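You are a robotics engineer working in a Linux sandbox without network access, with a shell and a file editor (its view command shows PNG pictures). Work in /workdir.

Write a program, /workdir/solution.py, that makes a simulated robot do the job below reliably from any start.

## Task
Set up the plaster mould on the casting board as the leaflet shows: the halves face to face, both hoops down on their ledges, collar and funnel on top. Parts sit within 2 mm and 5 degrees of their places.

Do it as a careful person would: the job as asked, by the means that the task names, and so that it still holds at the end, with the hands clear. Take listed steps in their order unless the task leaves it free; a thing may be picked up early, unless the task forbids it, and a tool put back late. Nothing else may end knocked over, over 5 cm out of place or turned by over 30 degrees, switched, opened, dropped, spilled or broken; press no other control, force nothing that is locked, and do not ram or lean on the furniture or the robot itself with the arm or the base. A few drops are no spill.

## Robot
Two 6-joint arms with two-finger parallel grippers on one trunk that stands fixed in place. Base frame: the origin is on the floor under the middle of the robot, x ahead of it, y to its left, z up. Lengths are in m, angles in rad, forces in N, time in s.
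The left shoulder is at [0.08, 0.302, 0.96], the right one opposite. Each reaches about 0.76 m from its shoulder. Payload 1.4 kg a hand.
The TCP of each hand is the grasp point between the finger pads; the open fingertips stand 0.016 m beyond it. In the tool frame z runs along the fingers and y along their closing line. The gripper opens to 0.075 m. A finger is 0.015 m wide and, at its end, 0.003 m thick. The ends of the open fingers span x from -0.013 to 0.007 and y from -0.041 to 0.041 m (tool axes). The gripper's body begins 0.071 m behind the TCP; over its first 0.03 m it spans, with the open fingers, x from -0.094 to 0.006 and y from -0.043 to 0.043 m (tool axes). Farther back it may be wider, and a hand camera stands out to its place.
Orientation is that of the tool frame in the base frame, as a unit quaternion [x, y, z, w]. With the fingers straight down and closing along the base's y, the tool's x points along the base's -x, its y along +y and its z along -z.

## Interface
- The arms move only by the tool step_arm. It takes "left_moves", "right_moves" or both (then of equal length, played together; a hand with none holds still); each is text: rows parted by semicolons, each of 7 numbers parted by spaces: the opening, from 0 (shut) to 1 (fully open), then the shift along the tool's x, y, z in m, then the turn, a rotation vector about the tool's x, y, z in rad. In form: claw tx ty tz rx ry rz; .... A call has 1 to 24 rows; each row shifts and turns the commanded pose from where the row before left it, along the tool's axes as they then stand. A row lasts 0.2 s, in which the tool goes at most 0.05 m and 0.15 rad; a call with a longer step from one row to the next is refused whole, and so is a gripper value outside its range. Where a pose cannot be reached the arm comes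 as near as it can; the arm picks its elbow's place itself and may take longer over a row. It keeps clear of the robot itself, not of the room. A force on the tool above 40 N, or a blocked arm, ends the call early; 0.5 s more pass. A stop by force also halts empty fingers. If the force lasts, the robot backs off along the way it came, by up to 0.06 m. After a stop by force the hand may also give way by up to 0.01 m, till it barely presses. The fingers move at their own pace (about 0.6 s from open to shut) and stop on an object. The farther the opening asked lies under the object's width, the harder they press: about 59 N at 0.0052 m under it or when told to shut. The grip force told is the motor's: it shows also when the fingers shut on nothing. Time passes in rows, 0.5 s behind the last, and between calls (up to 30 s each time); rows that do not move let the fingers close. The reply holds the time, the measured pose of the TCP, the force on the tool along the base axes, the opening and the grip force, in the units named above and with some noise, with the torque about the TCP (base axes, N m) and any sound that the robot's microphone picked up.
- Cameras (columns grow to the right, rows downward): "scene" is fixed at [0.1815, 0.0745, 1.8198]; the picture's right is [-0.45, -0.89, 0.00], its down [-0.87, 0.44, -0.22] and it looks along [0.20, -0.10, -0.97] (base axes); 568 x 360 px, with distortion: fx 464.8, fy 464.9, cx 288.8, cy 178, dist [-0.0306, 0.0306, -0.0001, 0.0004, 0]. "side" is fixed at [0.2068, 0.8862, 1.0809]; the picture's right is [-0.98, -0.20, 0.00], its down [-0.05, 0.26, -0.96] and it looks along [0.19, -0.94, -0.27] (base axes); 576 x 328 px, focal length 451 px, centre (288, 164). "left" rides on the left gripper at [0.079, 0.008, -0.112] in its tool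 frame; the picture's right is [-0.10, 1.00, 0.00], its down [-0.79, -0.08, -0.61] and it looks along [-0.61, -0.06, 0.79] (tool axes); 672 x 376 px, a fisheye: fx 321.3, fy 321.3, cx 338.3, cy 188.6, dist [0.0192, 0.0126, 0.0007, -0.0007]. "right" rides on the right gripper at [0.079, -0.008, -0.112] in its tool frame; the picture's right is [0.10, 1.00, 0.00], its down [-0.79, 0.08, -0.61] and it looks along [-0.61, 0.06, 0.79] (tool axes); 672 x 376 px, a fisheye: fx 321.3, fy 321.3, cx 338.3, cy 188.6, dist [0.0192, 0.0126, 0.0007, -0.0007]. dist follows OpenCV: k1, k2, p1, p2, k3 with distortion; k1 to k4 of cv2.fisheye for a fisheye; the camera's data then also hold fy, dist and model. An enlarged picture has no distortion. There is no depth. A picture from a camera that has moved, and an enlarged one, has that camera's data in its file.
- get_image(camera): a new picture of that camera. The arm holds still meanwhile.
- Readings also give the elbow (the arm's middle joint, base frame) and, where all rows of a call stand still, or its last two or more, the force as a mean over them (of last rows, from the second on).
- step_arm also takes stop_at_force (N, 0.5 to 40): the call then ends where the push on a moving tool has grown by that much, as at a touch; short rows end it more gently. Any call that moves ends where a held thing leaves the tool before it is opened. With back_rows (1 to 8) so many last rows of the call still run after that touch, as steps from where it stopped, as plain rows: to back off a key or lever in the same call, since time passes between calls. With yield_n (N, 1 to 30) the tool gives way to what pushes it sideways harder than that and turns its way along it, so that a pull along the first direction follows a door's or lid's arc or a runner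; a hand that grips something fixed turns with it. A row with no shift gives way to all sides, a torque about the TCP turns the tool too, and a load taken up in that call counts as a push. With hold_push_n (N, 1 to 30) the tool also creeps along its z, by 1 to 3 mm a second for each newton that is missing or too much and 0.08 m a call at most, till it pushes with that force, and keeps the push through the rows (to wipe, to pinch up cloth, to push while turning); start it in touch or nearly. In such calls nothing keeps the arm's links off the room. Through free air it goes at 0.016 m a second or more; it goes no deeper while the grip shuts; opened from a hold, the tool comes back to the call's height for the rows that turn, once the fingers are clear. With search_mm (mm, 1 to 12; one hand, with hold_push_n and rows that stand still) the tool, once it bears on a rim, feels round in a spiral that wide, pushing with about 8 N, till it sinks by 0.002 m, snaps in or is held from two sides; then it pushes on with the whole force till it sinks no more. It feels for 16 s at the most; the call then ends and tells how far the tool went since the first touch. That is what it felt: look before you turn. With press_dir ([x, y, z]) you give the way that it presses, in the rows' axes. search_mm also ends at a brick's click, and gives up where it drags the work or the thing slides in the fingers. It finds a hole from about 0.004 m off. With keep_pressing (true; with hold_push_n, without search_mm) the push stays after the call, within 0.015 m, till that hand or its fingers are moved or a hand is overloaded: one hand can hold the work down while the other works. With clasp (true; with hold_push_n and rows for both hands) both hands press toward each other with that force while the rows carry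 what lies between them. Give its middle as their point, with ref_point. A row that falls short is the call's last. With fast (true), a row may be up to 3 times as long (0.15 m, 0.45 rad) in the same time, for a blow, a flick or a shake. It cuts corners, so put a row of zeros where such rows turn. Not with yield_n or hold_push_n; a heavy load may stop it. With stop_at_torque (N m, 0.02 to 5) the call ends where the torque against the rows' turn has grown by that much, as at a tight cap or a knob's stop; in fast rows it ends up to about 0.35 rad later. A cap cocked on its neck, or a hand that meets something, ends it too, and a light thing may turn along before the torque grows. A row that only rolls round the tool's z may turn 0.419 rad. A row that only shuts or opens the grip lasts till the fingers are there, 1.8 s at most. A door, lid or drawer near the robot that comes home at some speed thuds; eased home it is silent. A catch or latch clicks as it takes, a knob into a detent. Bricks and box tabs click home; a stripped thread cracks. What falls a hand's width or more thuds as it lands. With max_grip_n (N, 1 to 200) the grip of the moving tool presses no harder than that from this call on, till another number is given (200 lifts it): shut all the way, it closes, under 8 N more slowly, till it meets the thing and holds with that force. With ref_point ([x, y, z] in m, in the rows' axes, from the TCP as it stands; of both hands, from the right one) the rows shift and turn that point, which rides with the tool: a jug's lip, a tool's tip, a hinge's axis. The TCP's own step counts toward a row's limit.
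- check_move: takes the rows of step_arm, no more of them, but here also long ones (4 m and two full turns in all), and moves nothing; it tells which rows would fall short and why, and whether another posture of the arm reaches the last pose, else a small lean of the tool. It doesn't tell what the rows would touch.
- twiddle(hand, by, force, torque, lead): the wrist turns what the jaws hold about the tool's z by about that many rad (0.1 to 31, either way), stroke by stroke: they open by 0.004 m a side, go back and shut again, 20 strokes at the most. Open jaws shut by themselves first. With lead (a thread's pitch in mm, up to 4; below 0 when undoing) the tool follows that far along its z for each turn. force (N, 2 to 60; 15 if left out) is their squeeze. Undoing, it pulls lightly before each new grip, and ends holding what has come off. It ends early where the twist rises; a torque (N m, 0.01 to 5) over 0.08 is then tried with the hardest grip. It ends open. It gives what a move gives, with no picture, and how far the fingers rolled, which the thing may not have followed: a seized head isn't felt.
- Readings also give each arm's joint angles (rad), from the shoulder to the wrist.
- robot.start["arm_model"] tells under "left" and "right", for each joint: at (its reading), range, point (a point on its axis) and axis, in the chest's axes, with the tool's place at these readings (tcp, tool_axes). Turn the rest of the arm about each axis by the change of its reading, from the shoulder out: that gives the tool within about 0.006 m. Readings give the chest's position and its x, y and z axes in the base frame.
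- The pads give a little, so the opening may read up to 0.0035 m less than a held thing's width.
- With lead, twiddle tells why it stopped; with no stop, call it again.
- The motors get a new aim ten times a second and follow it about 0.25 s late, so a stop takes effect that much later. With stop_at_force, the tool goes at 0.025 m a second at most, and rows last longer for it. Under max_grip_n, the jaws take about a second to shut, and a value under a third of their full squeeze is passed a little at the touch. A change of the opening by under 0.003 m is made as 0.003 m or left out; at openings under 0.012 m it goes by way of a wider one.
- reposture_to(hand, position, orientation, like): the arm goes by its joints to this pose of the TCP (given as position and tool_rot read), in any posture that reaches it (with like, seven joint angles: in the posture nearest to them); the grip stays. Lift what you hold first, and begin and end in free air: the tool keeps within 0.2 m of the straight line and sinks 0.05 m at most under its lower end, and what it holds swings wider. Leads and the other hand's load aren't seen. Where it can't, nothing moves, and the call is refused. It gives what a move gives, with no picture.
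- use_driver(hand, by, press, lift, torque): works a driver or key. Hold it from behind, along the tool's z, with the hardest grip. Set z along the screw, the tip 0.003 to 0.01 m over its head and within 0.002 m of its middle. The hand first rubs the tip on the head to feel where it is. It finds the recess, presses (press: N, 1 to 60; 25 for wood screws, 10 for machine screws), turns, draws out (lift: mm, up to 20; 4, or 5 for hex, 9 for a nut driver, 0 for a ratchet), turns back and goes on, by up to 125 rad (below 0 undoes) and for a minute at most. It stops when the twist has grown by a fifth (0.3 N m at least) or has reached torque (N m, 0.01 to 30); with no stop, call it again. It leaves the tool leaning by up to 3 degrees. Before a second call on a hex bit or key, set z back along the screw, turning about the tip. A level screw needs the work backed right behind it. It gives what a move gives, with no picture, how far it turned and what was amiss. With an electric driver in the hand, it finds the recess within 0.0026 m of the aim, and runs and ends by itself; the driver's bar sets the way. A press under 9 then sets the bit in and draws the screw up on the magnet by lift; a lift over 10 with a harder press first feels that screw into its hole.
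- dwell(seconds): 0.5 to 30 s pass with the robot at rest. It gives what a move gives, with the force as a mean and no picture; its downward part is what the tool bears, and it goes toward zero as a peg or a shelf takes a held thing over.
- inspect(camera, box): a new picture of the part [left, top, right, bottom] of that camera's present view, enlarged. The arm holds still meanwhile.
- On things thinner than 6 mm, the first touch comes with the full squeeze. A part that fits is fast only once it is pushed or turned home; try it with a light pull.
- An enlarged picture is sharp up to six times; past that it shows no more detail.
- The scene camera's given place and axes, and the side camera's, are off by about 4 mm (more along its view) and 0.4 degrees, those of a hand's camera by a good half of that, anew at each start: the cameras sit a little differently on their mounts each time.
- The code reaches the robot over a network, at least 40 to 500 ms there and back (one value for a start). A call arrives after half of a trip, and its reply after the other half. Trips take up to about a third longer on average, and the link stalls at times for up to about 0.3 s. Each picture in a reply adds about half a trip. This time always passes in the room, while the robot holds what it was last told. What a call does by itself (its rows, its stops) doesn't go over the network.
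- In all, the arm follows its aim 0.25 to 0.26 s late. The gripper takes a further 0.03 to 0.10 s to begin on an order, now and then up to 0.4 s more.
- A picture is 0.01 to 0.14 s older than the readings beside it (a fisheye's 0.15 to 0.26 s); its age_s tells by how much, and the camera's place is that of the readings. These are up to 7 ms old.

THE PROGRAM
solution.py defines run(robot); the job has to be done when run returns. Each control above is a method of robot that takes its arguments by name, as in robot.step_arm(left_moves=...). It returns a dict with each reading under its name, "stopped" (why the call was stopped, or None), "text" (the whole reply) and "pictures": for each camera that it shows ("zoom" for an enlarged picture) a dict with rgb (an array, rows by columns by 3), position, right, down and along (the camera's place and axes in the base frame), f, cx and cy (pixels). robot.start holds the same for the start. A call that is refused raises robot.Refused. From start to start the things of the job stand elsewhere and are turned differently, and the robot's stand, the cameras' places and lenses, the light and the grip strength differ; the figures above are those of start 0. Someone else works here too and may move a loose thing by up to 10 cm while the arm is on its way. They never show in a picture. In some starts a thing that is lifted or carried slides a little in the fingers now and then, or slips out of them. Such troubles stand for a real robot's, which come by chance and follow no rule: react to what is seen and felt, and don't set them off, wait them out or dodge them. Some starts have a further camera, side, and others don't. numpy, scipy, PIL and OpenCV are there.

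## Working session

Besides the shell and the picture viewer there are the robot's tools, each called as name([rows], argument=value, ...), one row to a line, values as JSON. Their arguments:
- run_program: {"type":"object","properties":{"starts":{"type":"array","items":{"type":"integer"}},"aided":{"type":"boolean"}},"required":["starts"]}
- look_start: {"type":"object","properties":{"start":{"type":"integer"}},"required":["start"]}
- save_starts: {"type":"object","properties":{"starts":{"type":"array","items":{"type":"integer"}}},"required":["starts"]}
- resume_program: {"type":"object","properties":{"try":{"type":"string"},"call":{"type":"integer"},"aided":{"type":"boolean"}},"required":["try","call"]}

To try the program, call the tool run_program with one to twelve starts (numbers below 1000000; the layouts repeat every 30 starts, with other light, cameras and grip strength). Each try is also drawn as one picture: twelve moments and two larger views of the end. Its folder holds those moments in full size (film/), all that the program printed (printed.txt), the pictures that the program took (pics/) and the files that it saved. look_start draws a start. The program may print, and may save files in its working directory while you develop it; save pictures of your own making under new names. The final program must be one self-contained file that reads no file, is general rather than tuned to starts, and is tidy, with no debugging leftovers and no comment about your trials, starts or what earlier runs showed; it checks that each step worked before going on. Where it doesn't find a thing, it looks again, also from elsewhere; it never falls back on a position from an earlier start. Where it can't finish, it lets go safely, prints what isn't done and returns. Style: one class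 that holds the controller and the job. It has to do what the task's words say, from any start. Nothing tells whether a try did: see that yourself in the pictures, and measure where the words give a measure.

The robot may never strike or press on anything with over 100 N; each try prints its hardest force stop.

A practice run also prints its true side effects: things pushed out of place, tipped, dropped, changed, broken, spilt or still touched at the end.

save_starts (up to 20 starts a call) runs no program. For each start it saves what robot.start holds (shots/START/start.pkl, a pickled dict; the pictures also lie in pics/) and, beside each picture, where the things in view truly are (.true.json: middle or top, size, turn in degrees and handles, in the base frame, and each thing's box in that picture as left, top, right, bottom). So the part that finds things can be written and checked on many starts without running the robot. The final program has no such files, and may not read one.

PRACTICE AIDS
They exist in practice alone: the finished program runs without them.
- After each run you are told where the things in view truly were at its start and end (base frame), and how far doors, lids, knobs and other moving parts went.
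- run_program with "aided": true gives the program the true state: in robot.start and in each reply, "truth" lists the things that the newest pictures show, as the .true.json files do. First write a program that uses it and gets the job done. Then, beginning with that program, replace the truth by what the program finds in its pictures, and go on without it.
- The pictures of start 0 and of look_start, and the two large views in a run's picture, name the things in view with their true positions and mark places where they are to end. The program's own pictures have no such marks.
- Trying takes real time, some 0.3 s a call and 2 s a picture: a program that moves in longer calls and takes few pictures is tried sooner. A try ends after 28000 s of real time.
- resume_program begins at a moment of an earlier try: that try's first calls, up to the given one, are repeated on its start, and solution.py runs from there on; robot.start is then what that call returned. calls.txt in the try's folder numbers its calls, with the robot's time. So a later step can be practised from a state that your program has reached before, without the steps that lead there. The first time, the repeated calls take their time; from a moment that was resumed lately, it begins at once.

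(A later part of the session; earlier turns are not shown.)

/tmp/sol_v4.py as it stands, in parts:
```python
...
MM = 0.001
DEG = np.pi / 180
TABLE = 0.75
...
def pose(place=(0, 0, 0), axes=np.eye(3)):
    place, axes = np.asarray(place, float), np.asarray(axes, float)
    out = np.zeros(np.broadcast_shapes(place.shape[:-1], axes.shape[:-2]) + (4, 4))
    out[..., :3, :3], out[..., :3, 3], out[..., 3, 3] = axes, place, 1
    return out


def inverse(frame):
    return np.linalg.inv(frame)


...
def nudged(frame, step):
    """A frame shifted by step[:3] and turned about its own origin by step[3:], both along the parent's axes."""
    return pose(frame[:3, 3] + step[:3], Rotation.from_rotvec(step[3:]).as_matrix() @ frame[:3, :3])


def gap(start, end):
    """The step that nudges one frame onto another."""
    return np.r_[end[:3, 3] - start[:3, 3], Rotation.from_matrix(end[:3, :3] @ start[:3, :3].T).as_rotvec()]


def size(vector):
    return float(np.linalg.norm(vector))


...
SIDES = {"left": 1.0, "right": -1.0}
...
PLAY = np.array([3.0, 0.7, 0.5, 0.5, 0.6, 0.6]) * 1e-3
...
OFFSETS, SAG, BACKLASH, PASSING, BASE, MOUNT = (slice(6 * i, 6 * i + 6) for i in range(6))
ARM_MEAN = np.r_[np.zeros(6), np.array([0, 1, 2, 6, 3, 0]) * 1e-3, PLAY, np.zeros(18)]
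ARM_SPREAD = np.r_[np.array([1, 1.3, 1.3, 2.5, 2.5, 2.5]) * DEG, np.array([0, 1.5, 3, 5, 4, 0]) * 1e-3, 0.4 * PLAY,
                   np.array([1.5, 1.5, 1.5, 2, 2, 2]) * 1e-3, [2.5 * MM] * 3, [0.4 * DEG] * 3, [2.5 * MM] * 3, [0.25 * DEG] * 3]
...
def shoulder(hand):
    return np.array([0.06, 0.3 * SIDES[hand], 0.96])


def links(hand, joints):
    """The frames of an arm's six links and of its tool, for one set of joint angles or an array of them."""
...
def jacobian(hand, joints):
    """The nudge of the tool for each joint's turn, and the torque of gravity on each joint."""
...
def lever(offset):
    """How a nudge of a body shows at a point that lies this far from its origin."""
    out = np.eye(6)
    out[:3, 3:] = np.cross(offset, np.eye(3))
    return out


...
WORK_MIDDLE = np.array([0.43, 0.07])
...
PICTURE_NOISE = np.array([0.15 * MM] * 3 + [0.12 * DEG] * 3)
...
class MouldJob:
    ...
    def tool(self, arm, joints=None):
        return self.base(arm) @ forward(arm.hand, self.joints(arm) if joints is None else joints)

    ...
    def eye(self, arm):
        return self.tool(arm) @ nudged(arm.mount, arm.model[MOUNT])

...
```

```bash
cd /workdir && cat > cal_fit.py <<'EOF'
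import sys,pickle,glob
sys.path.insert(0,'/tmp')
from sol_v4 import *
np.set_printoptions(suppress=True,linewidth=220,precision=1,sign=' ')
UN=np.array([MM]*3+[DEG]*3)
BL=dict(off=6,sag=6,play=6,base=6,mount=6,rs=3,rw=3,ts=3,tw=3,ln=2,gain=6,rt=3,k=3)
SL={};n=0
for k,v in BL.items(): SL[k]=slice(n,n+v);n+=v
NP=n
MEAN=np.zeros(NP);MEAN[SL['sag']]=ARM_MEAN[SAG];MEAN[SL['play']]=PLAY
NOM=np.array([0.3,0.7,1.3,0.8,1.57,0])
def toolpose(o,p):
    h=o['hand'];rd=o['read']
    q=rd+p[SL['off']]+p[SL['sag']]*o['tau']-p[SL['play']]*o['slack']+p[SL['gain']]*(rd-NOM)
    F=links(h,q);T=F[-1].copy();S=F[0][:3,:3]
    T[:3,3]+=S@p[SL['ts']]+F[3][:3,:3]@p[SL['tw']]+F[1][:3,2]*p[SL['ln']][0]+F[2][:3,0]*p[SL['ln']][1]
    T=nudged(T,np.r_[0,0,0,S@p[SL['rs']]+p[SL['rw']]+T[:3,:3]@p[SL['rt']]])
    return nudged(pose(shoulder(h)),p[SL['base']])@pose(-shoulder(h))@T
def eyepose(o,p): return toolpose(o,p)@nudged(o['mount'],p[SL['mount']])
def load(run):
    D=pickle.load(open(f'cal/{run}.pkl','rb'));cur={};E=[]
    for o in D:
        o['J'],o['tau']=jacobian(o['hand'],o['read'])
        for i in o['holding']: cur.pop(i,None)
        o['ms']=[m for m in o['ms'] if m['placed'] or not m['mounted']]
        for m in o['ms']:
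            if m['id'] not in cur or size(gap(E[cur[m['id']]],m['est'])[:3])>7*MM: cur[m['id']]=len(E);E.append(m['est'])
            m['e']=cur[m['id']]
    return [o for o in D if o['ms']],E
def solve(data,sig,passing=1.0,its=3,verbose=False,shared=7*MM):
    D,E=data;N=2*NP+3*len(E);x=np.r_[MEAN,MEAN,np.zeros(3*len(E))];x0=x.copy()
    s=np.zeros(NP)
    for k,v in sig.items(): s[SL[k]]=v
    P=np.diag(np.r_[s,s,np.tile([3*MM,3*MM,2*DEG],len(E))]**2)
    sh=np.zeros((N,6))
    for i,h in enumerate(SIDES): sh[i*NP:][SL['base']]=lever(shoulder(h)-[*WORK_MIDDLE,TABLE])*[shared,shared,3*MM,0,0,0.5*DEG]
    P+=sh@sh.T;on=np.flatnonzero(s)
    for it in range(its):
        H=np.zeros((N,N));g=np.zeros(N);chi=0;ld=0;chis=[]
        for o in D:
            a=(o['hand']=='right')*NP;p=x[a:a+NP];eye=eyepose(o,p)
            if it<2 or 'Je' not in o:
                o['Je']=np.zeros((6,NP))
                for i in on:
                    d=p.copy();d[i]+=1e-5;o['Je'][:,i]=gap(eye,eyepose(o,d))/1e-5
            R=[];A=[];C=[];Q=[];tool=toolpose(o,p)
            for m in o['ms']:
                b=2*NP+3*m['e'];T=nudged(E[m['e']],np.r_[x[b:b+2],0,0,0,x[b+2]]);M=eye@m['rel']
                row=np.zeros((6,N));row[:,a:a+NP]=lever(M[:3,3]-eye[:3,3])@o['Je'];row[[0,1,5],[b,b+1,b+2]]=-1
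                R.append(gap(T,M));A.append(row);Q.append(lever(M[:3,3]-tool[:3,3])@o['J']*ARM_SPREAD[PASSING]*passing)
                C.append(inverse(m['info']+np.eye(6)*1e-3)+np.diag((2*PICTURE_NOISE)**2))
            R=np.concatenate(R);A=np.concatenate(A);Q=np.concatenate(Q);S=Q@Q.T
            for i,c in enumerate(C): S[6*i:6*i+6,6*i:6*i+6]+=c
            W=inverse(S);H+=A.T@W@A;g+=A.T@W@R;c=R@W@R;chi+=c;chis.append(c);ld+=np.linalg.slogdet(S)[1];o['r']=R
        K=inverse(np.eye(N)+P@H)
        dx=x-x0;x=x0+K@P@(H@dx-g)
    on2=np.flatnonzero(P.diagonal());d=(x-x0)[on2]
    total=chi+d@np.linalg.solve(P[np.ix_(on2,on2)],d)+np.linalg.slogdet(np.eye(N)+P@H)[1]+ld
    return total,chi,x
BASE0=dict(off=ARM_SPREAD[OFFSETS],sag=ARM_SPREAD[SAG],play=ARM_SPREAD[BACKLASH],base=ARM_SPREAD[BASE],mount=ARM_SPREAD[MOUNT])
if __name__=='__main__':
    models={'M0':{},'wide base':dict(base=[10*MM,4*MM,4*MM,.5*DEG,.8*DEG,.5*DEG]),'rs':dict(rs=2.5*DEG),'rw':dict(rw=2.5*DEG),'ts':dict(ts=10*MM),'tw':dict(tw=10*MM),'ln':dict(ln=8*MM),'gain':dict(gain=0.03)}
    for run in sys.argv[1:]:
        data=load(run);out=[]
        for name,m in models.items():
            t,c,x=solve(data,{**BASE0,**m})
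            if name=='M0': t0=t;out.append(f"chi {c:.0f}/{sum(6*len(o['ms']) for o in data[0])}")
            else: out.append(f"{name} {t-t0:.0f}")
        print(run,' | '.join(out),flush=True)
EOF
export OMP_NUM_THREADS=1; (python3 cal_fit.py 030_start73 030_start81 030_start80 030_start74 > /tmp/c1.txt 2>&1 & python3 cal_fit.py 030_start78 030_start77 029_start70 > /tmp/c2.txt 2>&1; wait; cat /tmp/c1.txt /tmp/c2.txt | tail -20)
```

```text
030_start73 chi 276/768 | wide base -2 | rs 12 | rw 16 | ts 6 | tw 6 | ln -10 | gain 19
030_start81 chi 166/948 | wide base -11 | rs 16 | rw 18 | ts 12 | tw 18 | ln 12 | gain 39
030_start80 chi 144/1116 | wide base -5 | rs 11 | rw 12 | ts 4 | tw 6 | ln 6 | gain 28
030_start74 chi 165/1188 | wide base -9 | rs 15 | rw 18 | ts 11 | tw 12 | ln 6 | gain 28
030_start78 chi 286/1398 | wide base -24 | rs -5 | rw 3 | ts -9 | tw -6 | ln -10 | gain 20
030_start77 chi 171/1182 | wide base -20 | rs 13 | rw 17 | ts 13 | tw 8 | ln 11 | gain 40
029_start70 chi 214/1266 | wide base -1 | rs 19 | rw 22 | ts 16 | tw 11 | ln 7 | gain 38
```

```bash
cd /workdir && ls && wc -l src/*.py && cat build.py
```

```text
armdata.pkl
build.py
cal
cal_arm.py
cal_arm2.py
cal_arm3.py
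cal_ba.py
cal_fing.py
cal_fing2.py
cal_fit.py
cal_geo.py
cal_get.py
dev.py
ed.py
exp
explib.py
kin.py
layouts.pkl
lg.sh
log.txt
mont.py
pics
replay.py
runs
shots
sm.sh
solution.py
src
start0
t_ext.py
t_ext2.py
t_ext3.py
t_fix.py
t_lag.py
t_lags.py
t_lying.py
t_plan.py
t_reg.py
t_show.py
t_survey.py
tmp.png
    77 src/a_base.py
    13 src/b_paints.py
   115 src/c2_search.py
   304 src/c_vision.py
    59 src/d_shapes.py
   159 src/e_arm.py
   151 src/f_kit.py
   258 src/g_motion.py
   309 src/h_sight.py
   156 src/i_plan.py
   233 src/j_job.py
   165 src/z_debug.py
  1999 total
import sys,glob
parts=sorted(f for f in glob.glob('/workdir/src/*.py') if not f.split('/')[-1].startswith('z_'))
parts.sort(key=lambda f:f.split('/')[-1].replace('c_','c1_'))
s=''.join(open(f).read() for f in parts)
if 'final' not in sys.argv: s+=open('/workdir/src/z_debug.py').read()
for a in sys.argv[1:]:
    if a.endswith('.py'): s+=open(a).read()
compile(s,'solution.py','exec')
open('/workdir/solution.py','w').write(s)
print(len(s.splitlines()),'lines')
```

```bash
cd /workdir && cat src/a_base.py src/e_arm.py src/f_kit.py
```

```text
"""Sets up the plaster mould on its casting board: foot, both halves, blue hoop, red hoop, collar, funnel."""
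from copy import copy
from itertools import chain, product
from types import SimpleNamespace as Record

import cv2
import numpy as np
from scipy.spatial.transform import Rotation

MM = 0.001
DEG = np.pi / 180
TABLE = 0.75
UP = np.array([0.0, 0.0, 1.0])
DOWNWARD = np.diag([-1.0, 1, -1])


# ---------------------------------------------------------------- poses

def turn(axis, angle):
    """Rotation matrices about a coordinate axis (0, 1 or 2), for one angle or an array of them."""
    angle = np.asarray(angle, float)
    i, j = (axis + 1) % 3, (axis + 2) % 3
    out = np.zeros(angle.shape + (3, 3))
    out[..., axis, axis] = 1
    out[..., i, i] = out[..., j, j] = np.cos(angle)
    out[..., j, i] = np.sin(angle)
    out[..., i, j] = -np.sin(angle)
    return out


def pose(place=(0, 0, 0), axes=np.eye(3)):
    place, axes = np.asarray(place, float), np.asarray(axes, float)
    out = np.zeros(np.broadcast_shapes(place.shape[:-1], axes.shape[:-2]) + (4, 4))
    out[..., :3, :3], out[..., :3, 3], out[..., 3, 3] = axes, place, 1
    return out


def inverse(frame):
    return np.linalg.inv(frame)


def carry(frame, points):
    """Points given in a frame, expressed in that frame's parent."""
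    return points @ np.swapaxes(frame[..., :3, :3], -1, -2) + frame[..., None, :3, 3]


def shifted(frame, by):
    out = frame.copy()
    out[..., :3, 3] += by
    return out


def nudged(frame, step):
    """A frame shifted by step[:3] and turned about its own origin by step[3:], both along the parent's axes."""
    return pose(frame[:3, 3] + step[:3], Rotation.from_rotvec(step[3:]).as_matrix() @ frame[:3, :3])


def gap(start, end):
    """The step that nudges one frame onto another."""
    return np.r_[end[:3, 3] - start[:3, 3], Rotation.from_matrix(end[:3, :3] @ start[:3, :3].T).as_rotvec()]


def size(vector):
    return float(np.linalg.norm(vector))


def heading(frame):
    return float(np.arctan2(frame[1, 0], frame[0, 0]))


def tilt(frame):
    return float(np.arccos(np.clip(frame[2, 2], -1, 1)))


def levelled(frame, height):
    return pose([*frame[:2, 3], height], turn(2, heading(frame)))



# ---------------------------------------------------------------- the arms

SIDES = {"left": 1.0, "right": -1.0}
UPPER_ARM, FOREARM, WRIST, TCP = 0.264, (0.245, 0.0, 0.06), 0.074, (-0.044, 0.0, -0.1663)
JOINT_AXES = (2, 1, 1, 1, 0, 2)
LOWEST = np.array([-2.583, -1.536, 0.48, -1.536, 0.035, -2.059])
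HIGHEST = np.array([3.019, 2.059, 3.054, 1.536, 3.107, 2.059])
PARKED = np.array([-0.9, 0.0, 1.45, 1.45, 1.57, 0.0])
LINK_WEIGHTS = ((1, 14.4, (0, 0, 0.132)), (2, 9.6, (0.12, 0, 0.05)), (3, 4.6, (0.01, 0, -0.055)), (5, 9.8, (-0.01, 0, -0.05)))
FRICTION, FRICTION_PER_TORQUE = np.array([3.3, 4.0, 1.5, 7.0, 5.0, 5.3]) * 1e-3, np.array([0, 1.1, 1.5, 0, 0, 0]) * 1e-3
SCATTER = np.array([1.0, 3.5, 5.0, 3.5, 2.5, 2.0]) * 1e-3
DROOP = np.array([0, 8, 8, 0, 0, 0]) * 1e-3
READING_SPREAD = np.array([0.12 * MM] * 3 + [0.6e-3] * 3)
PLAY = np.array([3.0, 0.7, 0.5, 0.5, 0.6, 0.6]) * 1e-3
FULL_OPENING = 75 * MM
HAND_GAZE = np.array([-0.61, 0, 0.79])

# What the pictures teach about an arm, six numbers each: joint offsets, sag per torque, play, a passing joint error,
# a nudge of the arm's base and one of the camera on its mount.
OFFSETS, SAG, BACKLASH, PASSING, BASE, MOUNT = (slice(6 * i, 6 * i + 6) for i in range(6))
ARM_MEAN = np.r_[np.zeros(6), np.array([0, 1, 2, 6, 3, 0]) * 1e-3, PLAY, np.zeros(18)]
ARM_SPREAD = np.r_[np.array([1, 1.3, 1.3, 2.5, 2.5, 2.5]) * DEG, np.array([0, 1.5, 3, 5, 4, 0]) * 1e-3, 0.4 * PLAY,
                   np.array([1.5, 1.5, 1.5, 2, 2, 2]) * 1e-3, [2.5 * MM] * 3, [0.4 * DEG] * 3, [2.5 * MM] * 3, [0.25 * DEG] * 3]


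def joint_signs(hand):
    return np.array([-SIDES[hand], 1, 1, 1, SIDES[hand], SIDES[hand]])


def shoulder(hand):
    return np.array([0.06, 0.3 * SIDES[hand], 0.96])


def links(hand, joints):
    """The frames of an arm's six links and of its tool, for one set of joint angles or an array of them."""
    angles = (np.asarray(joints) - np.array([0, 0, 1, 1, 1, 0]) * np.pi / 2) * joint_signs(hand)
    places = (shoulder(hand), (0.02, 0, 0), (0, 0, UPPER_ARM), FOREARM, (0, 0, -WRIST), (0, 0, 0))
    frames = [np.eye(4)]
    for i, (place, axis) in enumerate(zip(places, JOINT_AXES)):
        frames.append(frames[-1] @ pose(place, turn(axis, angles[..., i])))
    return frames[1:] + [frames[-1] @ pose(TCP, DOWNWARD)]


def forward(hand, joints):
    return links(hand, joints)[-1]


def backward(hand, tool):
    """The joint angles for tool poses; where one is out of reach the elbow comes out straight."""
    x, z = -tool[..., :3, 0], tool[..., :3, 2]
    wrist = tool[..., :3, 3] - TCP[0] * x + TCP[2] * z - shoulder(hand)
    swing = np.arctan2(wrist[..., 1], wrist[..., 0])
    x, z, wrist = (np.einsum("...ji,...j->i...", turn(2, swing), v) for v in (x, z, wrist))
    aside, pitch = np.arcsin(np.clip(z[1], -1, 1)), np.arctan2(-z[0], -z[2])
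    out, up = wrist[0] - 0.02 + WRIST * np.sin(pitch), wrist[2] + WRIST * np.cos(pitch)
    forearm = size(FOREARM)
    bend = np.arccos(np.clip((out ** 2 + up ** 2 - UPPER_ARM ** 2 - forearm ** 2) / (2 * UPPER_ARM * forearm), -1, 1))
    lift = np.arctan2(out, up) - np.arctan2(forearm * np.sin(bend), UPPER_ARM + forearm * np.cos(bend))
    elbow = bend + np.arctan2(FOREARM[2], FOREARM[0])
    ahead, above = np.cos(pitch) * x[0] - np.sin(pitch) * x[2], np.sin(pitch) * x[0] + np.cos(pitch) * x[2]
    roll = np.arctan2(np.cos(aside) * x[1] + np.sin(aside) * above, ahead)
    angles = np.stack([swing, lift, elbow, pitch + np.pi - lift - elbow, aside, roll], -1)
    return angles * joint_signs(hand) + np.array([0, 0, 0, 0, np.pi / 2, 0])


def jacobian(hand, joints):
    """The nudge of the tool for each joint's turn, and the torque of gravity on each joint."""
    frames = links(hand, joints)
    axes = np.array([f[:3, axis] for f, axis in zip(frames, JOINT_AXES)]) * joint_signs(hand)[:, None]
    origins = np.array([f[:3, 3] for f in frames[:6]])
    torques = sum(-weight * np.cross(axes, carry(frames[link], np.array([centre])) - origins)[:, 2] * (np.arange(6) <= link)
                  for link, weight, centre in LINK_WEIGHTS)
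    return np.r_[np.cross(axes, frames[6][:3, 3] - origins).T, axes.T], torques


def displaced(hand, joints, by):
    """Joint angles that shift the tool by about that much, giving up its orientation first where the reach ends."""
    goal, weights = shifted(forward(hand, joints), by), np.array([1, 1, 1, 0.08, 0.08, 0.08])
    for _ in range(8):
        rates, miss = jacobian(hand, joints)[0] * weights[:, None], gap(forward(hand, joints), goal) * weights
        stiffness = np.where(np.minimum(joints - LOWEST, HIGHEST - joints) < 0.061, 0.1, 3e-4)
        step = np.linalg.solve(rates.T @ rates + np.diag(stiffness), rates.T @ miss)
        joints = np.clip(joints + np.clip(step, -0.3, 0.3), LOWEST + 0.06, HIGHEST - 0.06)
    return joints


def lever(offset):
    """How a nudge of a body shows at a point that lies this far from its origin."""
    out = np.eye(6)
    out[:3, 3:] = np.cross(offset, np.eye(3))
    return out


def in_parent(frame):
    """Turns nudges along a frame's axes into nudges along its parent's."""
    return np.kron(np.eye(2), frame[:3, :3])


# ---------------------------------------------------------------- the hand (mm, tool frame)

# Sections of a finger from its tip back: z, the span along x, thickness.
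FINGER = ((15.3, -6.3, 5.2, 3), (5, -12.8, 6.2, 4.8), (-10, -23.3, 6.2, 7.3), (-42, -46.8, 6.2, 19.5), (-62, -94, 6.2, 25))


def hand_shape(width, traced):
    """The hand as its camera sees it: either with edges to be traced, or a little larger, as a mask."""
    paint, grow = ("finger", 0) if traced else ("unknown", 1)
    solids = [box("unknown", -96, 10, -70, 70, -105, -61, edged=False)]
    for side in (1, -1):
        rings = [ring(x0 - grow, x1 + grow, *sorted(side * (width / MM / 2 + y) for y in (-grow / 2, thick + grow)), z + grow)
                 for z, x0, x1, thick in FINGER]
        solids += [solid(paint, *rings[i:i + 2], edged=traced and i < 3) for i in range(4)]
    form = shape(solids)
    front = form.points[:, 2] > -38 * MM
    form.points, form.tangents = form.points[front], form.tangents[front]
    return form


def hand_spheres():
    """Spheres that cover the shut hand, and the side to which each moves as it opens."""
    depths, *profile = np.array(((16, -7.5, 7.5, 3),) + FINGER[1:])[::-1].T
    spheres = []
    for z in (16, 11, 6, 1, -5, -12, -20, -30, -42, -52, -62):
        x0, x1, thick = (np.interp(z, depths, values) for values in profile)
        for x in np.linspace(x0, max(x1, 7.5), int((x1 - x0) / (5 if z > -10 else 11)) + 2):
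            spheres += [(x, side * y, z, 0, side) for side in (1, -1) for y in (0, thick)]
    for z in np.r_[-62:-42:3, -42:-20:7]:
        x0, _, thick = (np.interp(z, depths, values) for values in profile)
        spheres += [(x0, side * y, z, 3, side) for side in (1, -1) for y in np.linspace(3, thick, 4)]
    spheres += [(x, y, -80, 11, 0) for x in np.linspace(-86, -2, 7) for y in np.linspace(-42, 42, 7)]
    spheres += [(-44, 0, -120, 32, 0), (-85, 0, -110, 20, 0), (-44, 0, -240, 50, 0), (88, 0, -124, 23, 0)]
    spheres += [(x, 0, -124, 9, 0) for x in (0, 18, 36, 54)]
    spheres += [(*point, 35, 0) for point in circle(-44, 0, 55, -170, 8)]
    spheres = np.array(spheres, float)
    return Record(centres=spheres[:, :3] * MM, radii=spheres[:, 3] * MM, sides=spheres[:, 4])


HAND = hand_spheres()


def hand_points(width):
    return HAND.centres + np.multiply.outer(width, np.outer(HAND.sides, [0, 0.5, 0]))


def clearance(points, radii, bodies, enough=40 * MM):
    """For each set of spheres, the least gap to any of the bodies, up to a gap that is enough."""
    flat = points.reshape(-1, 3)
    radii = np.broadcast_to(radii, points.shape[:-1]).ravel()
    gaps = np.full(len(flat), float(enough))
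    lows, highs = (np.ascontiguousarray(flat.T + sign * (radii + enough)) for sign in (-1, 1))
    for body in bodies:
        corners = carry(body.pose, body.shape.corners)
        near = np.flatnonzero(((lows < corners.max(0)[:, None]) & (highs > corners.min(0)[:, None])).all(0))
        local = (flat[near] - body.pose[:3, 3]) @ body.pose[:3, :3]
        faces = np.min([(part.normals @ local.T - part.offsets[:, None]).max(0) for part in body.shape.solids], axis=0)
        gaps[near] = np.minimum(gaps[near], faces - radii[near])
    return gaps.reshape(points.shape[:-1]).min(-1)


# ---------------------------------------------------------------- how the parts are held and where they go

PAD_DEPTH = 8 * MM
LEANS = np.arange(-42, 61, 6) * DEG
LEVEL_LEANS = np.r_[-114:-50:12, 66, 72:130:9] * DEG
ROUND = np.arange(24) * 15 * DEG
SKEWS = np.array([-20, -14, -7, 7, 14, 20]) * DEG
TILTS = np.array([-9, -5, 5, 9]) * DEG
ALONG = (-37, -29, -20, -10, 0, 10, 20, 29, 37)


def pinches(width, offsets, heights, yaws=(0, np.pi), leans=LEANS, skews=(0,), tilts=(0,), frame=np.eye(4), cost=0.0):
    """Grips across the y of a frame within a part, leaning about the closing line (lengths in mm).

    taking and holding are the tool's poses in the part's frame before and after the pads have squared it up, by the
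    angle twist. A twisted grip reaches farther but is too unsure to seat a part with.
    """
    choices = np.meshgrid(offsets, heights, leans, yaws, skews, tilts)
    offset, height, lean, yaw, skew, slant = (choice.ravel() for choice in choices)
    axes = turn(2, yaw) @ turn(1, -lean) @ DOWNWARD
    pads = np.c_[offset, np.zeros(len(offset)), height] * MM
    taking, holding = (frame @ pose(pads - PAD_DEPTH * a[:, :, 2], a) for a in (turn(2, skew) @ turn(0, slant) @ axes, axes))
    return Record(taking=taking, holding=holding, twist=np.hypot(skew, slant), width=np.full(len(pads), width * MM),
                  opening=np.minimum(FULL_OPENING, (width + 22) * MM + np.abs(skew) * 0.04),
                  cost=cost + ((offset - np.median(offsets)) / 25) ** 2 + (height - min(heights)) / 12 + (skew / (4 * DEG)) ** 2 + (slant / (2 * DEG)) ** 2)


def joined(*families):
    return Record(**{name: np.concatenate([vars(family)[name] for family in families]) for name in vars(families[0])})


def some(grips, index):
    return Record(**{name: values[index] for name, values in vars(grips).items()})


def crosswise(x):
    return pose([x * MM, 0, 0], turn(2, np.pi / 2))


def block_grips(width, offsets):
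    return joined(pinches(width, offsets, (11, 14, 17)), pinches(width, offsets[::2], (15,), skews=SKEWS, cost=8),
                  pinches(width, offsets[::2], (16, 19), skews=SKEWS, tilts=TILTS, cost=8))


def hoop_grips(length, width):
    ends = [pinches(2.85, (-12, 0, 12), (12, 14.5), frame=crosswise(side * (length - 2.85) / 2), cost=4) for side in (1, -1)]
    return joined(pinches(width, ALONG, (11, 13, 15)), *ends)


def half_grips():
    """Grips near the top of a half, and for one that lies on its side also grips round its middle."""
    return joined(pinches(45.8, (-13, -8, -3, 2, 7), (63, 66, 69)),
                  pinches(41.9, (-16, 16), (63, 66, 69), frame=crosswise(-3.05), cost=5),
                  pinches(51.8, (-8, -2, 4), (38,), leans=LEVEL_LEANS, cost=3),
                  pinches(45.8, (-8, -2, 4), (63,), leans=LEVEL_LEANS, cost=3),
                  pinches(44.9, (-19, 19), (45,), leans=LEVEL_LEANS, frame=crosswise(-1.55), cost=5),
                  pinches(41.9, (-14, 14), (63,), leans=LEVEL_LEANS, frame=crosswise(-3.05), cost=5))


def funnel_grips():
    """Grips across the rim; dearer where the hand's camera would look into the mouth and not see the stem."""
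    grips = joined(pinches(51.8, (0,), (42,), ROUND), pinches(51.8, (0,), (42,), ROUND, LEVEL_LEANS, cost=3))
    grips.cost += 6 * np.exp(-(np.arccos(-grips.holding[:, 2, :3] @ HAND_GAZE) / (30 * DEG)) ** 2)
    return grips


def clear_of_itself(form, grips):
    """Those grips for which the hand comes down round the part and shuts on it with the pads alone."""
    def room(grips):
        part, sweep = [Record(shape=form, pose=np.eye(4))], pose(np.outer((0, 0.01, 0.025), UP)) @ grips.taking[:, None]
        opened = clearance(carry(sweep, hand_points(grips.opening)[:, None]), HAND.radii, part, 3 * MM).min(1)
        return np.minimum(opened, clearance(carry(grips.holding, hand_points(grips.width + 5 * MM)), HAND.radii, part, 3 * MM))
    return some(grips, np.concatenate([room(some(grips, slice(i, i + 200))) for i in range(0, len(grips.cost), 200)]) > 2.4 * MM)


def toppled(form, axis, angle):
    """The pose over the table of a part that has tipped over by so many degrees."""
    axes = turn(axis, angle * DEG)
    return pose(-np.r_[(axes @ form.middle)[:2], (form.corners @ axes[2]).min()], axes)


def kind_of_part(name, paint, period, weight=0.0, entry=0, rise=0, seat=(0, 0, 0), grips=None, rest=0, falls=()):
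    """period: the turn after which it looks the same; weight in N; seat: its place on what bears it; entry: the height
    over its seat at which it engages; rise: the height from which it is lowered; rest: its height over the table (mm);
    falls: the axes and angles by which it may tip over."""
    return name, Record(paint=paint, period=period, weight=weight, entry=entry * MM, rise=rise * MM, seat=np.array(seat) * MM,
                        grips=grips and clear_of_itself(SHAPES[name], grips), rest=rest * MM,
                        rests=[pose(rest * MM * UP)] + [toppled(SHAPES[name], *fall) for fall in falls])


KIT = dict([
    kind_of_part("board", "board", np.pi),
    kind_of_part("foot", "plaster", np.pi, 1.8, 6, 32, (0, 0, 20.7), block_grips(58, ALONG)),
    kind_of_part("half", "plaster", 2 * np.pi, 2.4, 6, 40, (24, 0, 20), half_grips(), 0, ((1, -90), (1, 95), (0, -95), (0, 95))),
    kind_of_part("blue", "blue", np.pi, 0.2, 34, 78, (0, 0, 17.8), hoop_grips(97, 59)),
    kind_of_part("red", "red", np.pi, 0.2, 28, 46, (0, 0, 52), hoop_grips(91, 53)),
    kind_of_part("collar", "plaster", np.pi, 1.2, 6, 30, (0, 0, 80), block_grips(46, ALONG[1:-1])),
    kind_of_part("funnel", "yellow", 15 * DEG, 0.2, 14, 32, (0, 0, 6), funnel_grips(), 7, ((1, 62),))])
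STEPS = ("foot", "half", "half", "blue", "red", "collar", "funnel")
AFTER_HALVES = ("blue", "red", "collar")
SEARCH_ORDER = ((("board",), 0.55), (("yellow",), 0.42), (("blue",), 0.55), (("red",), 0.55), (("plaster", "unknown"), 0.6))
SEEN = 0.45
WORK_MIDDLE = np.array([0.43, 0.07])
HAND_VIEW = (150, 0, 526, 376)
LOOKOUTS = [np.array([swing, 0.1, 1.75, 1.25, 1.57, 0.0]) for swing in (0.0, 0.55, 1.1)]
RELAY_COST = 10.0
MOST_MOVES, MOST_SETBACKS = 80, 24
SQUEEZE = 35.0
HOVER, VIEWING = 55 * MM, 125 * MM
ASKEW = pose(axes=np.r_[[np.eye(3)], turn(0, [-0.15, 0.15]), turn(1, [-0.15, 0.15])])
PICTURE_NOISE = np.array([0.15 * MM] * 3 + [0.12 * DEG] * 3)
MISS_WEIGHTS = np.array([1, 1, 0.4, 0.04, 0.04, 0.045])
JOINT_SETS = np.array(list(product((0, 1), repeat=6)))
TABLE_LEVEL = Record(shape=shape([box("table", 100, 1500, -1500, 1500, -100, 0, edged=False)]), pose=pose(TABLE * UP))
TRUNK = Record(shape=SHAPES["trunk"], pose=np.eye(4))
ROUTE_CHOICES = sorted(product((0, 0.07, 0.1, 0.13, 0.16, 0.2, 0.24, 0.3), (0, 0.1, 0.22)), key=sum)


def among(thing, things):
    return any(thing is other for other in things)


def yaws_of(kind, rest, step):
    """The turns about the vertical in which a part that rests in this way looks different."""
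    return np.arange(0, (2 * np.pi if tilt(rest) else KIT[kind].period) - DEG, step)


def on_table(across, angle):
    return np.array([across, across, 0, 0, 0, angle])


def in_air(across, angle):
    return np.repeat([across, angle], 3)


def in_pads(along, angle):
    return np.array([along, 0, along, 0, angle, 0])


def way_in(height, beside):
    """Where a part is, in its seat's frame, at a height over it: beside another part, it curves in above the keys."""
    return np.array([max(height - 6 * MM, 0) ** 2 / 0.06 * beside, 0, height])


def between_pads(in_hand, holding):
    """A part's pose in the hand once the pads have centred it and turned its sides flat against them."""
    pads = carry(holding, PAD_DEPTH * UP[None])[0]
    squared = nudged(in_hand @ pose(pads), np.r_[np.zeros(3), np.cross(in_hand[:3, :3] @ holding[:3, 1], [0, 1, 0])])
    return shifted(squared, [0, -squared[1, 3], 0]) @ pose(-pads)
```

```bash
cd /workdir && cat src/g_motion.py
```

```text
class MouldJob:
    """Controller and job. One Kalman filter holds both arms' errors and every part's pose, in the scene camera's
    idea of the base frame. A step that fails raises RuntimeError; the job then draws back, looks and plans anew."""

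    def __init__(self, robot):
        self.robot = robot
        self.reply = robot.start
        self.things = [Record(kind=kind, shape=SHAPES[kind], slot=slice(6 * i, 6 * i + 6), pose=None, rest=np.eye(4), arm=None,
                              mounted=False, placed=False, relayed=False, alarms=0, failures=[], count=0, support=0.0)
                       for i, kind in enumerate(("board", "holder") + STEPS)]
        self.board, self.holder = self.things[:2]
        self.table, self.easel, self.clutter, self.surveyed, self.fallen = None, None, [], False, set()
        self.arms = []
        for i, hand in enumerate(SIDES):
            first, read = 6 * len(self.things) + len(ARM_MEAN) * i, self.reading(hand)
            self.arms.append(Record(hand=hand, slot=slice(first, first + len(ARM_MEAN)), model=ARM_MEAN.copy(), mount=None,
                                    read=read, aim=read, slack=np.zeros(6), drag=np.ones(6), parked=False,
                                    width=self.reply[hand + "_grip_width"], opening=FULL_OPENING, thing=None, target=None, grip=None))
        self.covariance = np.diag(np.r_[np.zeros(6 * len(self.things)), ARM_SPREAD, ARM_SPREAD] ** 2)
        shared = np.zeros((len(self.covariance), 6))
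        for arm in self.arms:
            shared[arm.slot][BASE] = lever(shoulder(arm.hand) - [*WORK_MIDDLE, TABLE]) * [7 * MM, 7 * MM, 3 * MM, 0, 0, 0.5 * DEG]
        self.covariance += shared @ shared.T

    # ------------------------------------------------------------ where the arms are

    def reading(self, hand):
        """The joint angles as read, sharpened by the reading of the tool's pose."""
        joints = np.delete(self.reply[hand + "_joint angles"], 2)
        tool = pose(self.reply[hand + "_position"], Rotation.from_quat(self.reply[hand + "_tool_rot"]).as_matrix())
        rates, miss = jacobian(hand, joints)[0] / READING_SPREAD[:, None], gap(forward(hand, joints), tool) / READING_SPREAD
        return joints + np.linalg.solve(rates.T @ rates + np.eye(6) / 0.6e-3 ** 2, rates.T @ miss)

    def error_terms(self, arm, read, slack):
        """The matrix that turns an arm's first 24 model numbers into true minus read joint angles."""
        return np.hstack([np.eye(6), np.diag(jacobian(arm.hand, read)[1]), -np.diag(slack), np.eye(6)])

    def error(self, arm, read, slack):
        return self.error_terms(arm, read, slack) @ arm.model[:BASE.start]

    def joints(self, arm):
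        return arm.read + self.error(arm, arm.read, arm.slack)

    def base(self, arm):
        return nudged(pose(shoulder(arm.hand)), arm.model[BASE]) @ pose(-shoulder(arm.hand))

    def tool(self, arm, joints=None):
        return self.base(arm) @ forward(arm.hand, self.joints(arm) if joints is None else joints)

    def joints_for(self, arm, tool):
        return backward(arm.hand, inverse(self.base(arm)) @ tool)

    def margin(self, arm, joints):
        """How far true joint angles keep the motors from the ends of their range."""
        read = joints - self.error(arm, arm.read, np.zeros(6))
        return np.minimum(np.minimum(read, joints) - LOWEST, HIGHEST - read).min(-1)

    def tool_rates(self, arm):
        """The tool's nudge for a change of the filter's state."""
        rates = np.zeros((6, len(self.covariance)))
        own = rates[:, arm.slot]
        own[:, :BASE.start] = jacobian(arm.hand, self.joints(arm))[0] @ self.error_terms(arm, arm.read, arm.slack)
        own[:, BASE] = lever(self.tool(arm)[:3, 3] - shoulder(arm.hand))
        return rates

    def doubt(self, arm):
        """The standard deviation of the tool's place relative to the board."""
        rates = self.tool_rates(arm)[:3]
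        rates[:, self.board.slot] = -np.eye(6)[:3]
        return float(np.sqrt(np.trace(rates @ self.covariance @ rates.T)))

    # ------------------------------------------------------------ moving

    def take_readings(self, reply):
        self.reply = reply
        for arm in self.arms:
            if arm.hand + "_position" not in reply:
                continue
            read = self.reading(arm.hand)
            moved, arm.read, arm.width = read - arm.read, read, reply[arm.hand + "_grip_width"]
            arm.slack = np.clip(arm.slack + moved / np.maximum(PLAY, 1.5e-3), -1, 1)
            kept, passing = np.exp(-size(moved) / 0.8), np.arange(arm.slot.start, arm.slot.stop)[PASSING]
            arm.model[PASSING] *= kept
            self.covariance[passing] *= kept
            self.covariance[:, passing] *= kept
            self.covariance[passing, passing] += (1 - kept ** 2) * ARM_SPREAD[PASSING] ** 2
            if arm.thing:
                arm.thing.pose = self.tool(arm) @ arm.thing.in_hand

    def holds(self, arm):
        """Whether the opening fits the grip."""
        return max(arm.grip.width - 4.5 * MM, 0.3 * arm.grip.width) < arm.width < arm.grip.width + 2.5 * MM + 0.025 * arm.grip.twist

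    def play(self, arm, aims):
        """Sends commanded joint angles as rows, in as many calls as it takes."""
        rows, last = [], arm.aim
        for aim in aims:
            step = gap(forward(arm.hand, last), forward(arm.hand, aim))
            count = int(max(size(step[:3]) / 0.045, size(step[3:]) / 0.135)) + 1
            rows += list(np.linspace(last, aim, count + 1)[1:])
            last = aim
        for batch in np.array_split(rows, (len(rows) + 23) // 24):
            frames = forward(arm.hand, np.r_[[arm.aim], batch])
            steps = [gap(np.eye(4), step) for step in inverse(frames[:-1]) @ frames[1:]]
            text = "; ".join(" ".join(f"{value:.7f}" for value in (arm.opening / FULL_OPENING, *step)) for step in steps)
            self.take_readings(self.robot.step_arm(**{arm.hand + "_moves": text}, max_grip_n=SQUEEZE))
            arm.aim, arm.parked = batch[-1], False
            if self.reply["stopped"] or np.abs(arm.aim - arm.read).max() > 0.15:
                arm.aim = arm.read
                raise RuntimeError(f"the {arm.hand} arm stopped short: {self.reply['stopped']}")
            if arm.thing and not self.holds(arm):
                raise RuntimeError(f"the {arm.thing.kind} slipped")

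    def drive(self, arm, path, free=True):
        """Follows true joint angles, one set a row, leading each joint by its friction and play in the way it turns.

        After a move through free air, what the joints still lack corrects the idea of the commanded pose.
        """
        goal, way, slack, aims = self.joints(arm), np.zeros(6), arm.slack, []
        start, weight = goal, KIT[arm.thing.kind].weight if arm.thing else 0.0
        for joints in path:
            moving = np.abs(joints - goal) > 0.5e-3
            way, goal = np.where(moving, np.sign(joints - goal), way), np.where(moving, joints, goal)
            slack = np.where(way != 0, way, slack)
            rates, torques = jacobian(arm.hand, goal)
            friction = FRICTION + FRICTION_PER_TORQUE * np.abs(torques)
            read = goal - self.error(arm, goal - arm.model[OFFSETS], slack)
            aims.append(read + friction * arm.drag * way + DROOP * weight * rates[2])
        self.play(arm, aims + aims[-1:] * (1 + (len(aims) > 5)))
        turned_back = (way * (goal - start) < 0) | (np.ptp(np.r_[[start], path], axis=0) > 0.03)
        arm.slack = np.where(turned_back, slack, arm.slack)
        if free:
            lack, gain = read - arm.read, 0.1 / (1 + (2 * SCATTER / friction) ** 2)
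            arm.aim = arm.aim - 0.4 * np.where(way != 0, lack, (lack + np.sign(lack) * friction) * (np.abs(lack) > SCATTER))
            arm.drag = np.clip(arm.drag + gain * np.clip(lack * way / friction, -1, 1), 0.5, 1.8)

    def glide(self, arm, goal, pace=8 * MM, free=True):
        """Takes the tool along a straight line, at so much a row."""
        start = self.tool(arm)
        step = gap(start, goal)
        count = int(max(size(step[:3]), 0.15 * size(step[3:])) / pace) + 1
        path = self.joints_for(arm, np.array([nudged(start, step * share) for share in np.arange(1, count + 1) / count]))
        if self.margin(arm, path[-1]) < min(0.0, self.margin(arm, self.joints(arm))):
            raise RuntimeError(f"the {arm.hand} arm can't reach that far")
        self.drive(arm, path, free)

    def rise(self, arm, by, pace=8 * MM):
        """Takes the tool straight up, letting it lean where the reach ends."""
        path, count = [self.joints(arm)], int(by / pace) + 1
        for _ in range(count):
            path.append(displaced(arm.hand, path[-1], by / count * UP))
        self.drive(arm, path[1:])

    def offset(self, arm, goal):
        """The nudge that would take the held part, or else the tool, to where it belongs with the tool at a goal."""
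        point = arm.thing.in_hand if arm.thing else np.eye(4)
        return gap(self.tool(arm) @ point, goal @ point)

    def miss(self, arm, goal):
        return size(self.offset(arm, goal) * MISS_WEIGHTS)

    def inch(self, arm, goal, free=True):
        """A short move toward a pose with only those joints that gain more than they scatter; False if there are none."""
        joints, point = self.joints(arm), arm.thing.pose[:3, 3] if arm.thing else self.tool(arm)[:3, 3]
        rates = MISS_WEIGHTS[:, None] * lever(point - self.tool(arm)[:3, 3]) @ jacobian(arm.hand, joints)[0]
        wanted, used = self.offset(arm, goal) * MISS_WEIGHTS, rates * JOINT_SETS[:, None]
        moves = (inverse(np.swapaxes(used, 1, 2) @ used + 2e-5 * np.eye(6)) @ (wanted @ used)[..., None])[..., 0]
        left = ((moves @ rates.T - wanted) ** 2).sum(1) + 0.5 * ((used * SCATTER) ** 2).sum((1, 2))
        move = moves[left.argmin()]
        if not move.any() or self.margin(arm, joints + move) < min(0.0, self.margin(arm, joints)):
            return False
        self.drive(arm, np.linspace(joints, joints + move, int(size(self.offset(arm, goal)[:3]) / (3 * MM)) + 2)[1:], free)
        return True

    def settle(self, arm, goal, within, tries=3, free=True):
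        """Corrects the joints until the tool rests at a pose."""
        for _ in range(tries):
            if self.miss(arm, goal) < within:
                break
            if self.miss(arm, goal) > 3.5 * MM:
                self.glide(arm, goal, free=free)
            elif not self.inch(arm, goal, free):
                break

    def come_to_rest(self, arm):
        for _ in range(4):
            before = self.tool(arm)
            self.take_readings(self.robot.dwell(seconds=0.5))
            if size(gap(before, self.tool(arm))[:3]) < 0.6 * MM:
                break

    def work_jaws(self, arm, opening):
        arm.opening = opening
        self.play(arm, [arm.aim] * (6 if opening == 0 else 3))

    def spheres(self, arm):
        """Centres (tool frame) and radii that cover the hand and what it holds."""
        if not arm.thing:
            return hand_points(max(arm.opening, arm.width)), HAND.radii
        load = carry(arm.thing.in_hand, np.r_[arm.thing.shape.points[::5], arm.thing.shape.corners[::3]])
        return np.r_[hand_points(arm.width), load], np.r_[HAND.radii, np.zeros(len(load))]

    def surroundings(self, besides=None):
        """All that stands on the table."""
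        return self.clutter + [self.easel] * bool(self.easel) + [thing for thing in self.standing() if thing is not besides]

    def other(self, arm):
        return self.arms[arm is self.arms[0]]

    def obstacles(self, arm):
        """All that this arm's hand must keep off, the table apart."""
        return self.surroundings() + [TRUNK, Record(shape=SHAPES["hand"], pose=self.tool(self.other(arm)))]

    def standing(self):
        return [thing for thing in self.things if thing.pose is not None and not thing.arm]

    def route(self, arm, goal, floor=0.0):
        """The lowest way through the air, not under a floor, to some joint angles that keeps clear of everything."""
        start, (centres, radii) = self.joints(arm), self.spheres(arm)
        bodies, wanted = self.obstacles(arm) + [TABLE_LEVEL], min(14 * MM + 1.5 * self.doubt(arm), 50 * MM)
        best, best_lack = None, np.inf
        for level, back in ROUTE_CHOICES:
            def raised(joints, inward=0.0):
                place = forward(arm.hand, joints)[:3, 3]
                toward = (shoulder(arm.hand) - place) * [1, 1, 0]
                by = max(TABLE + max(level, floor) - place[2], 0) * UP + toward * min(inward / size(toward), 1 - 0.22 / size(toward))
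                return displaced(arm.hand, joints, by) if by[2] or inward else joints
            ends = raised(start), raised(goal)
            corners = [start, ends[0], raised((ends[0] + ends[1]) / 2, back), ends[1], goal]
            path = [start]
            for a, b in zip(corners, corners[1:]):
                step = gap(forward(arm.hand, a), forward(arm.hand, b))
                count = np.ceil(max(size(step[:3]) / 0.012, np.abs(b - a).max() / 0.04, size(step[3:]) / 0.055))
                path += list(np.linspace(a, b, int(count) + 1)[1:])
            tools = self.tool(arm, np.array(path))
            gaps = clearance(carry(tools, centres), radii, bodies)
            away = [np.linalg.norm(tools[:, :3, 3] - tools[end, :3, 3], axis=1) for end in (0, -1)]
            allowed = np.minimum(wanted, np.minimum(gaps[0] + 0.15 * away[0], gaps[-1] + 0.15 * away[1]) - 2 * MM)
            lack = (allowed - gaps).max()
            if lack < best_lack and gaps.min() > min(gaps[0], gaps[-1], 5 * MM) - 2 * MM:
                best, best_lack = np.array(path), lack
            if best_lack <= 0:
                break
        if best is None:
            raise RuntimeError(f"no free way for the {arm.hand} arm")
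        return best

    def travel(self, arm, goal):
        """Goes to some joint angles; high over the table while it isn't known where everything stands."""
        floor = 0.0 if self.surveyed and not self.lost() else 0.2
        self.drive(arm, self.route(arm, goal, floor)[::-2][::-1])

    def park(self, arm):
        if not arm.parked:
            self.travel(arm, PARKED)
            arm.parked = True
```

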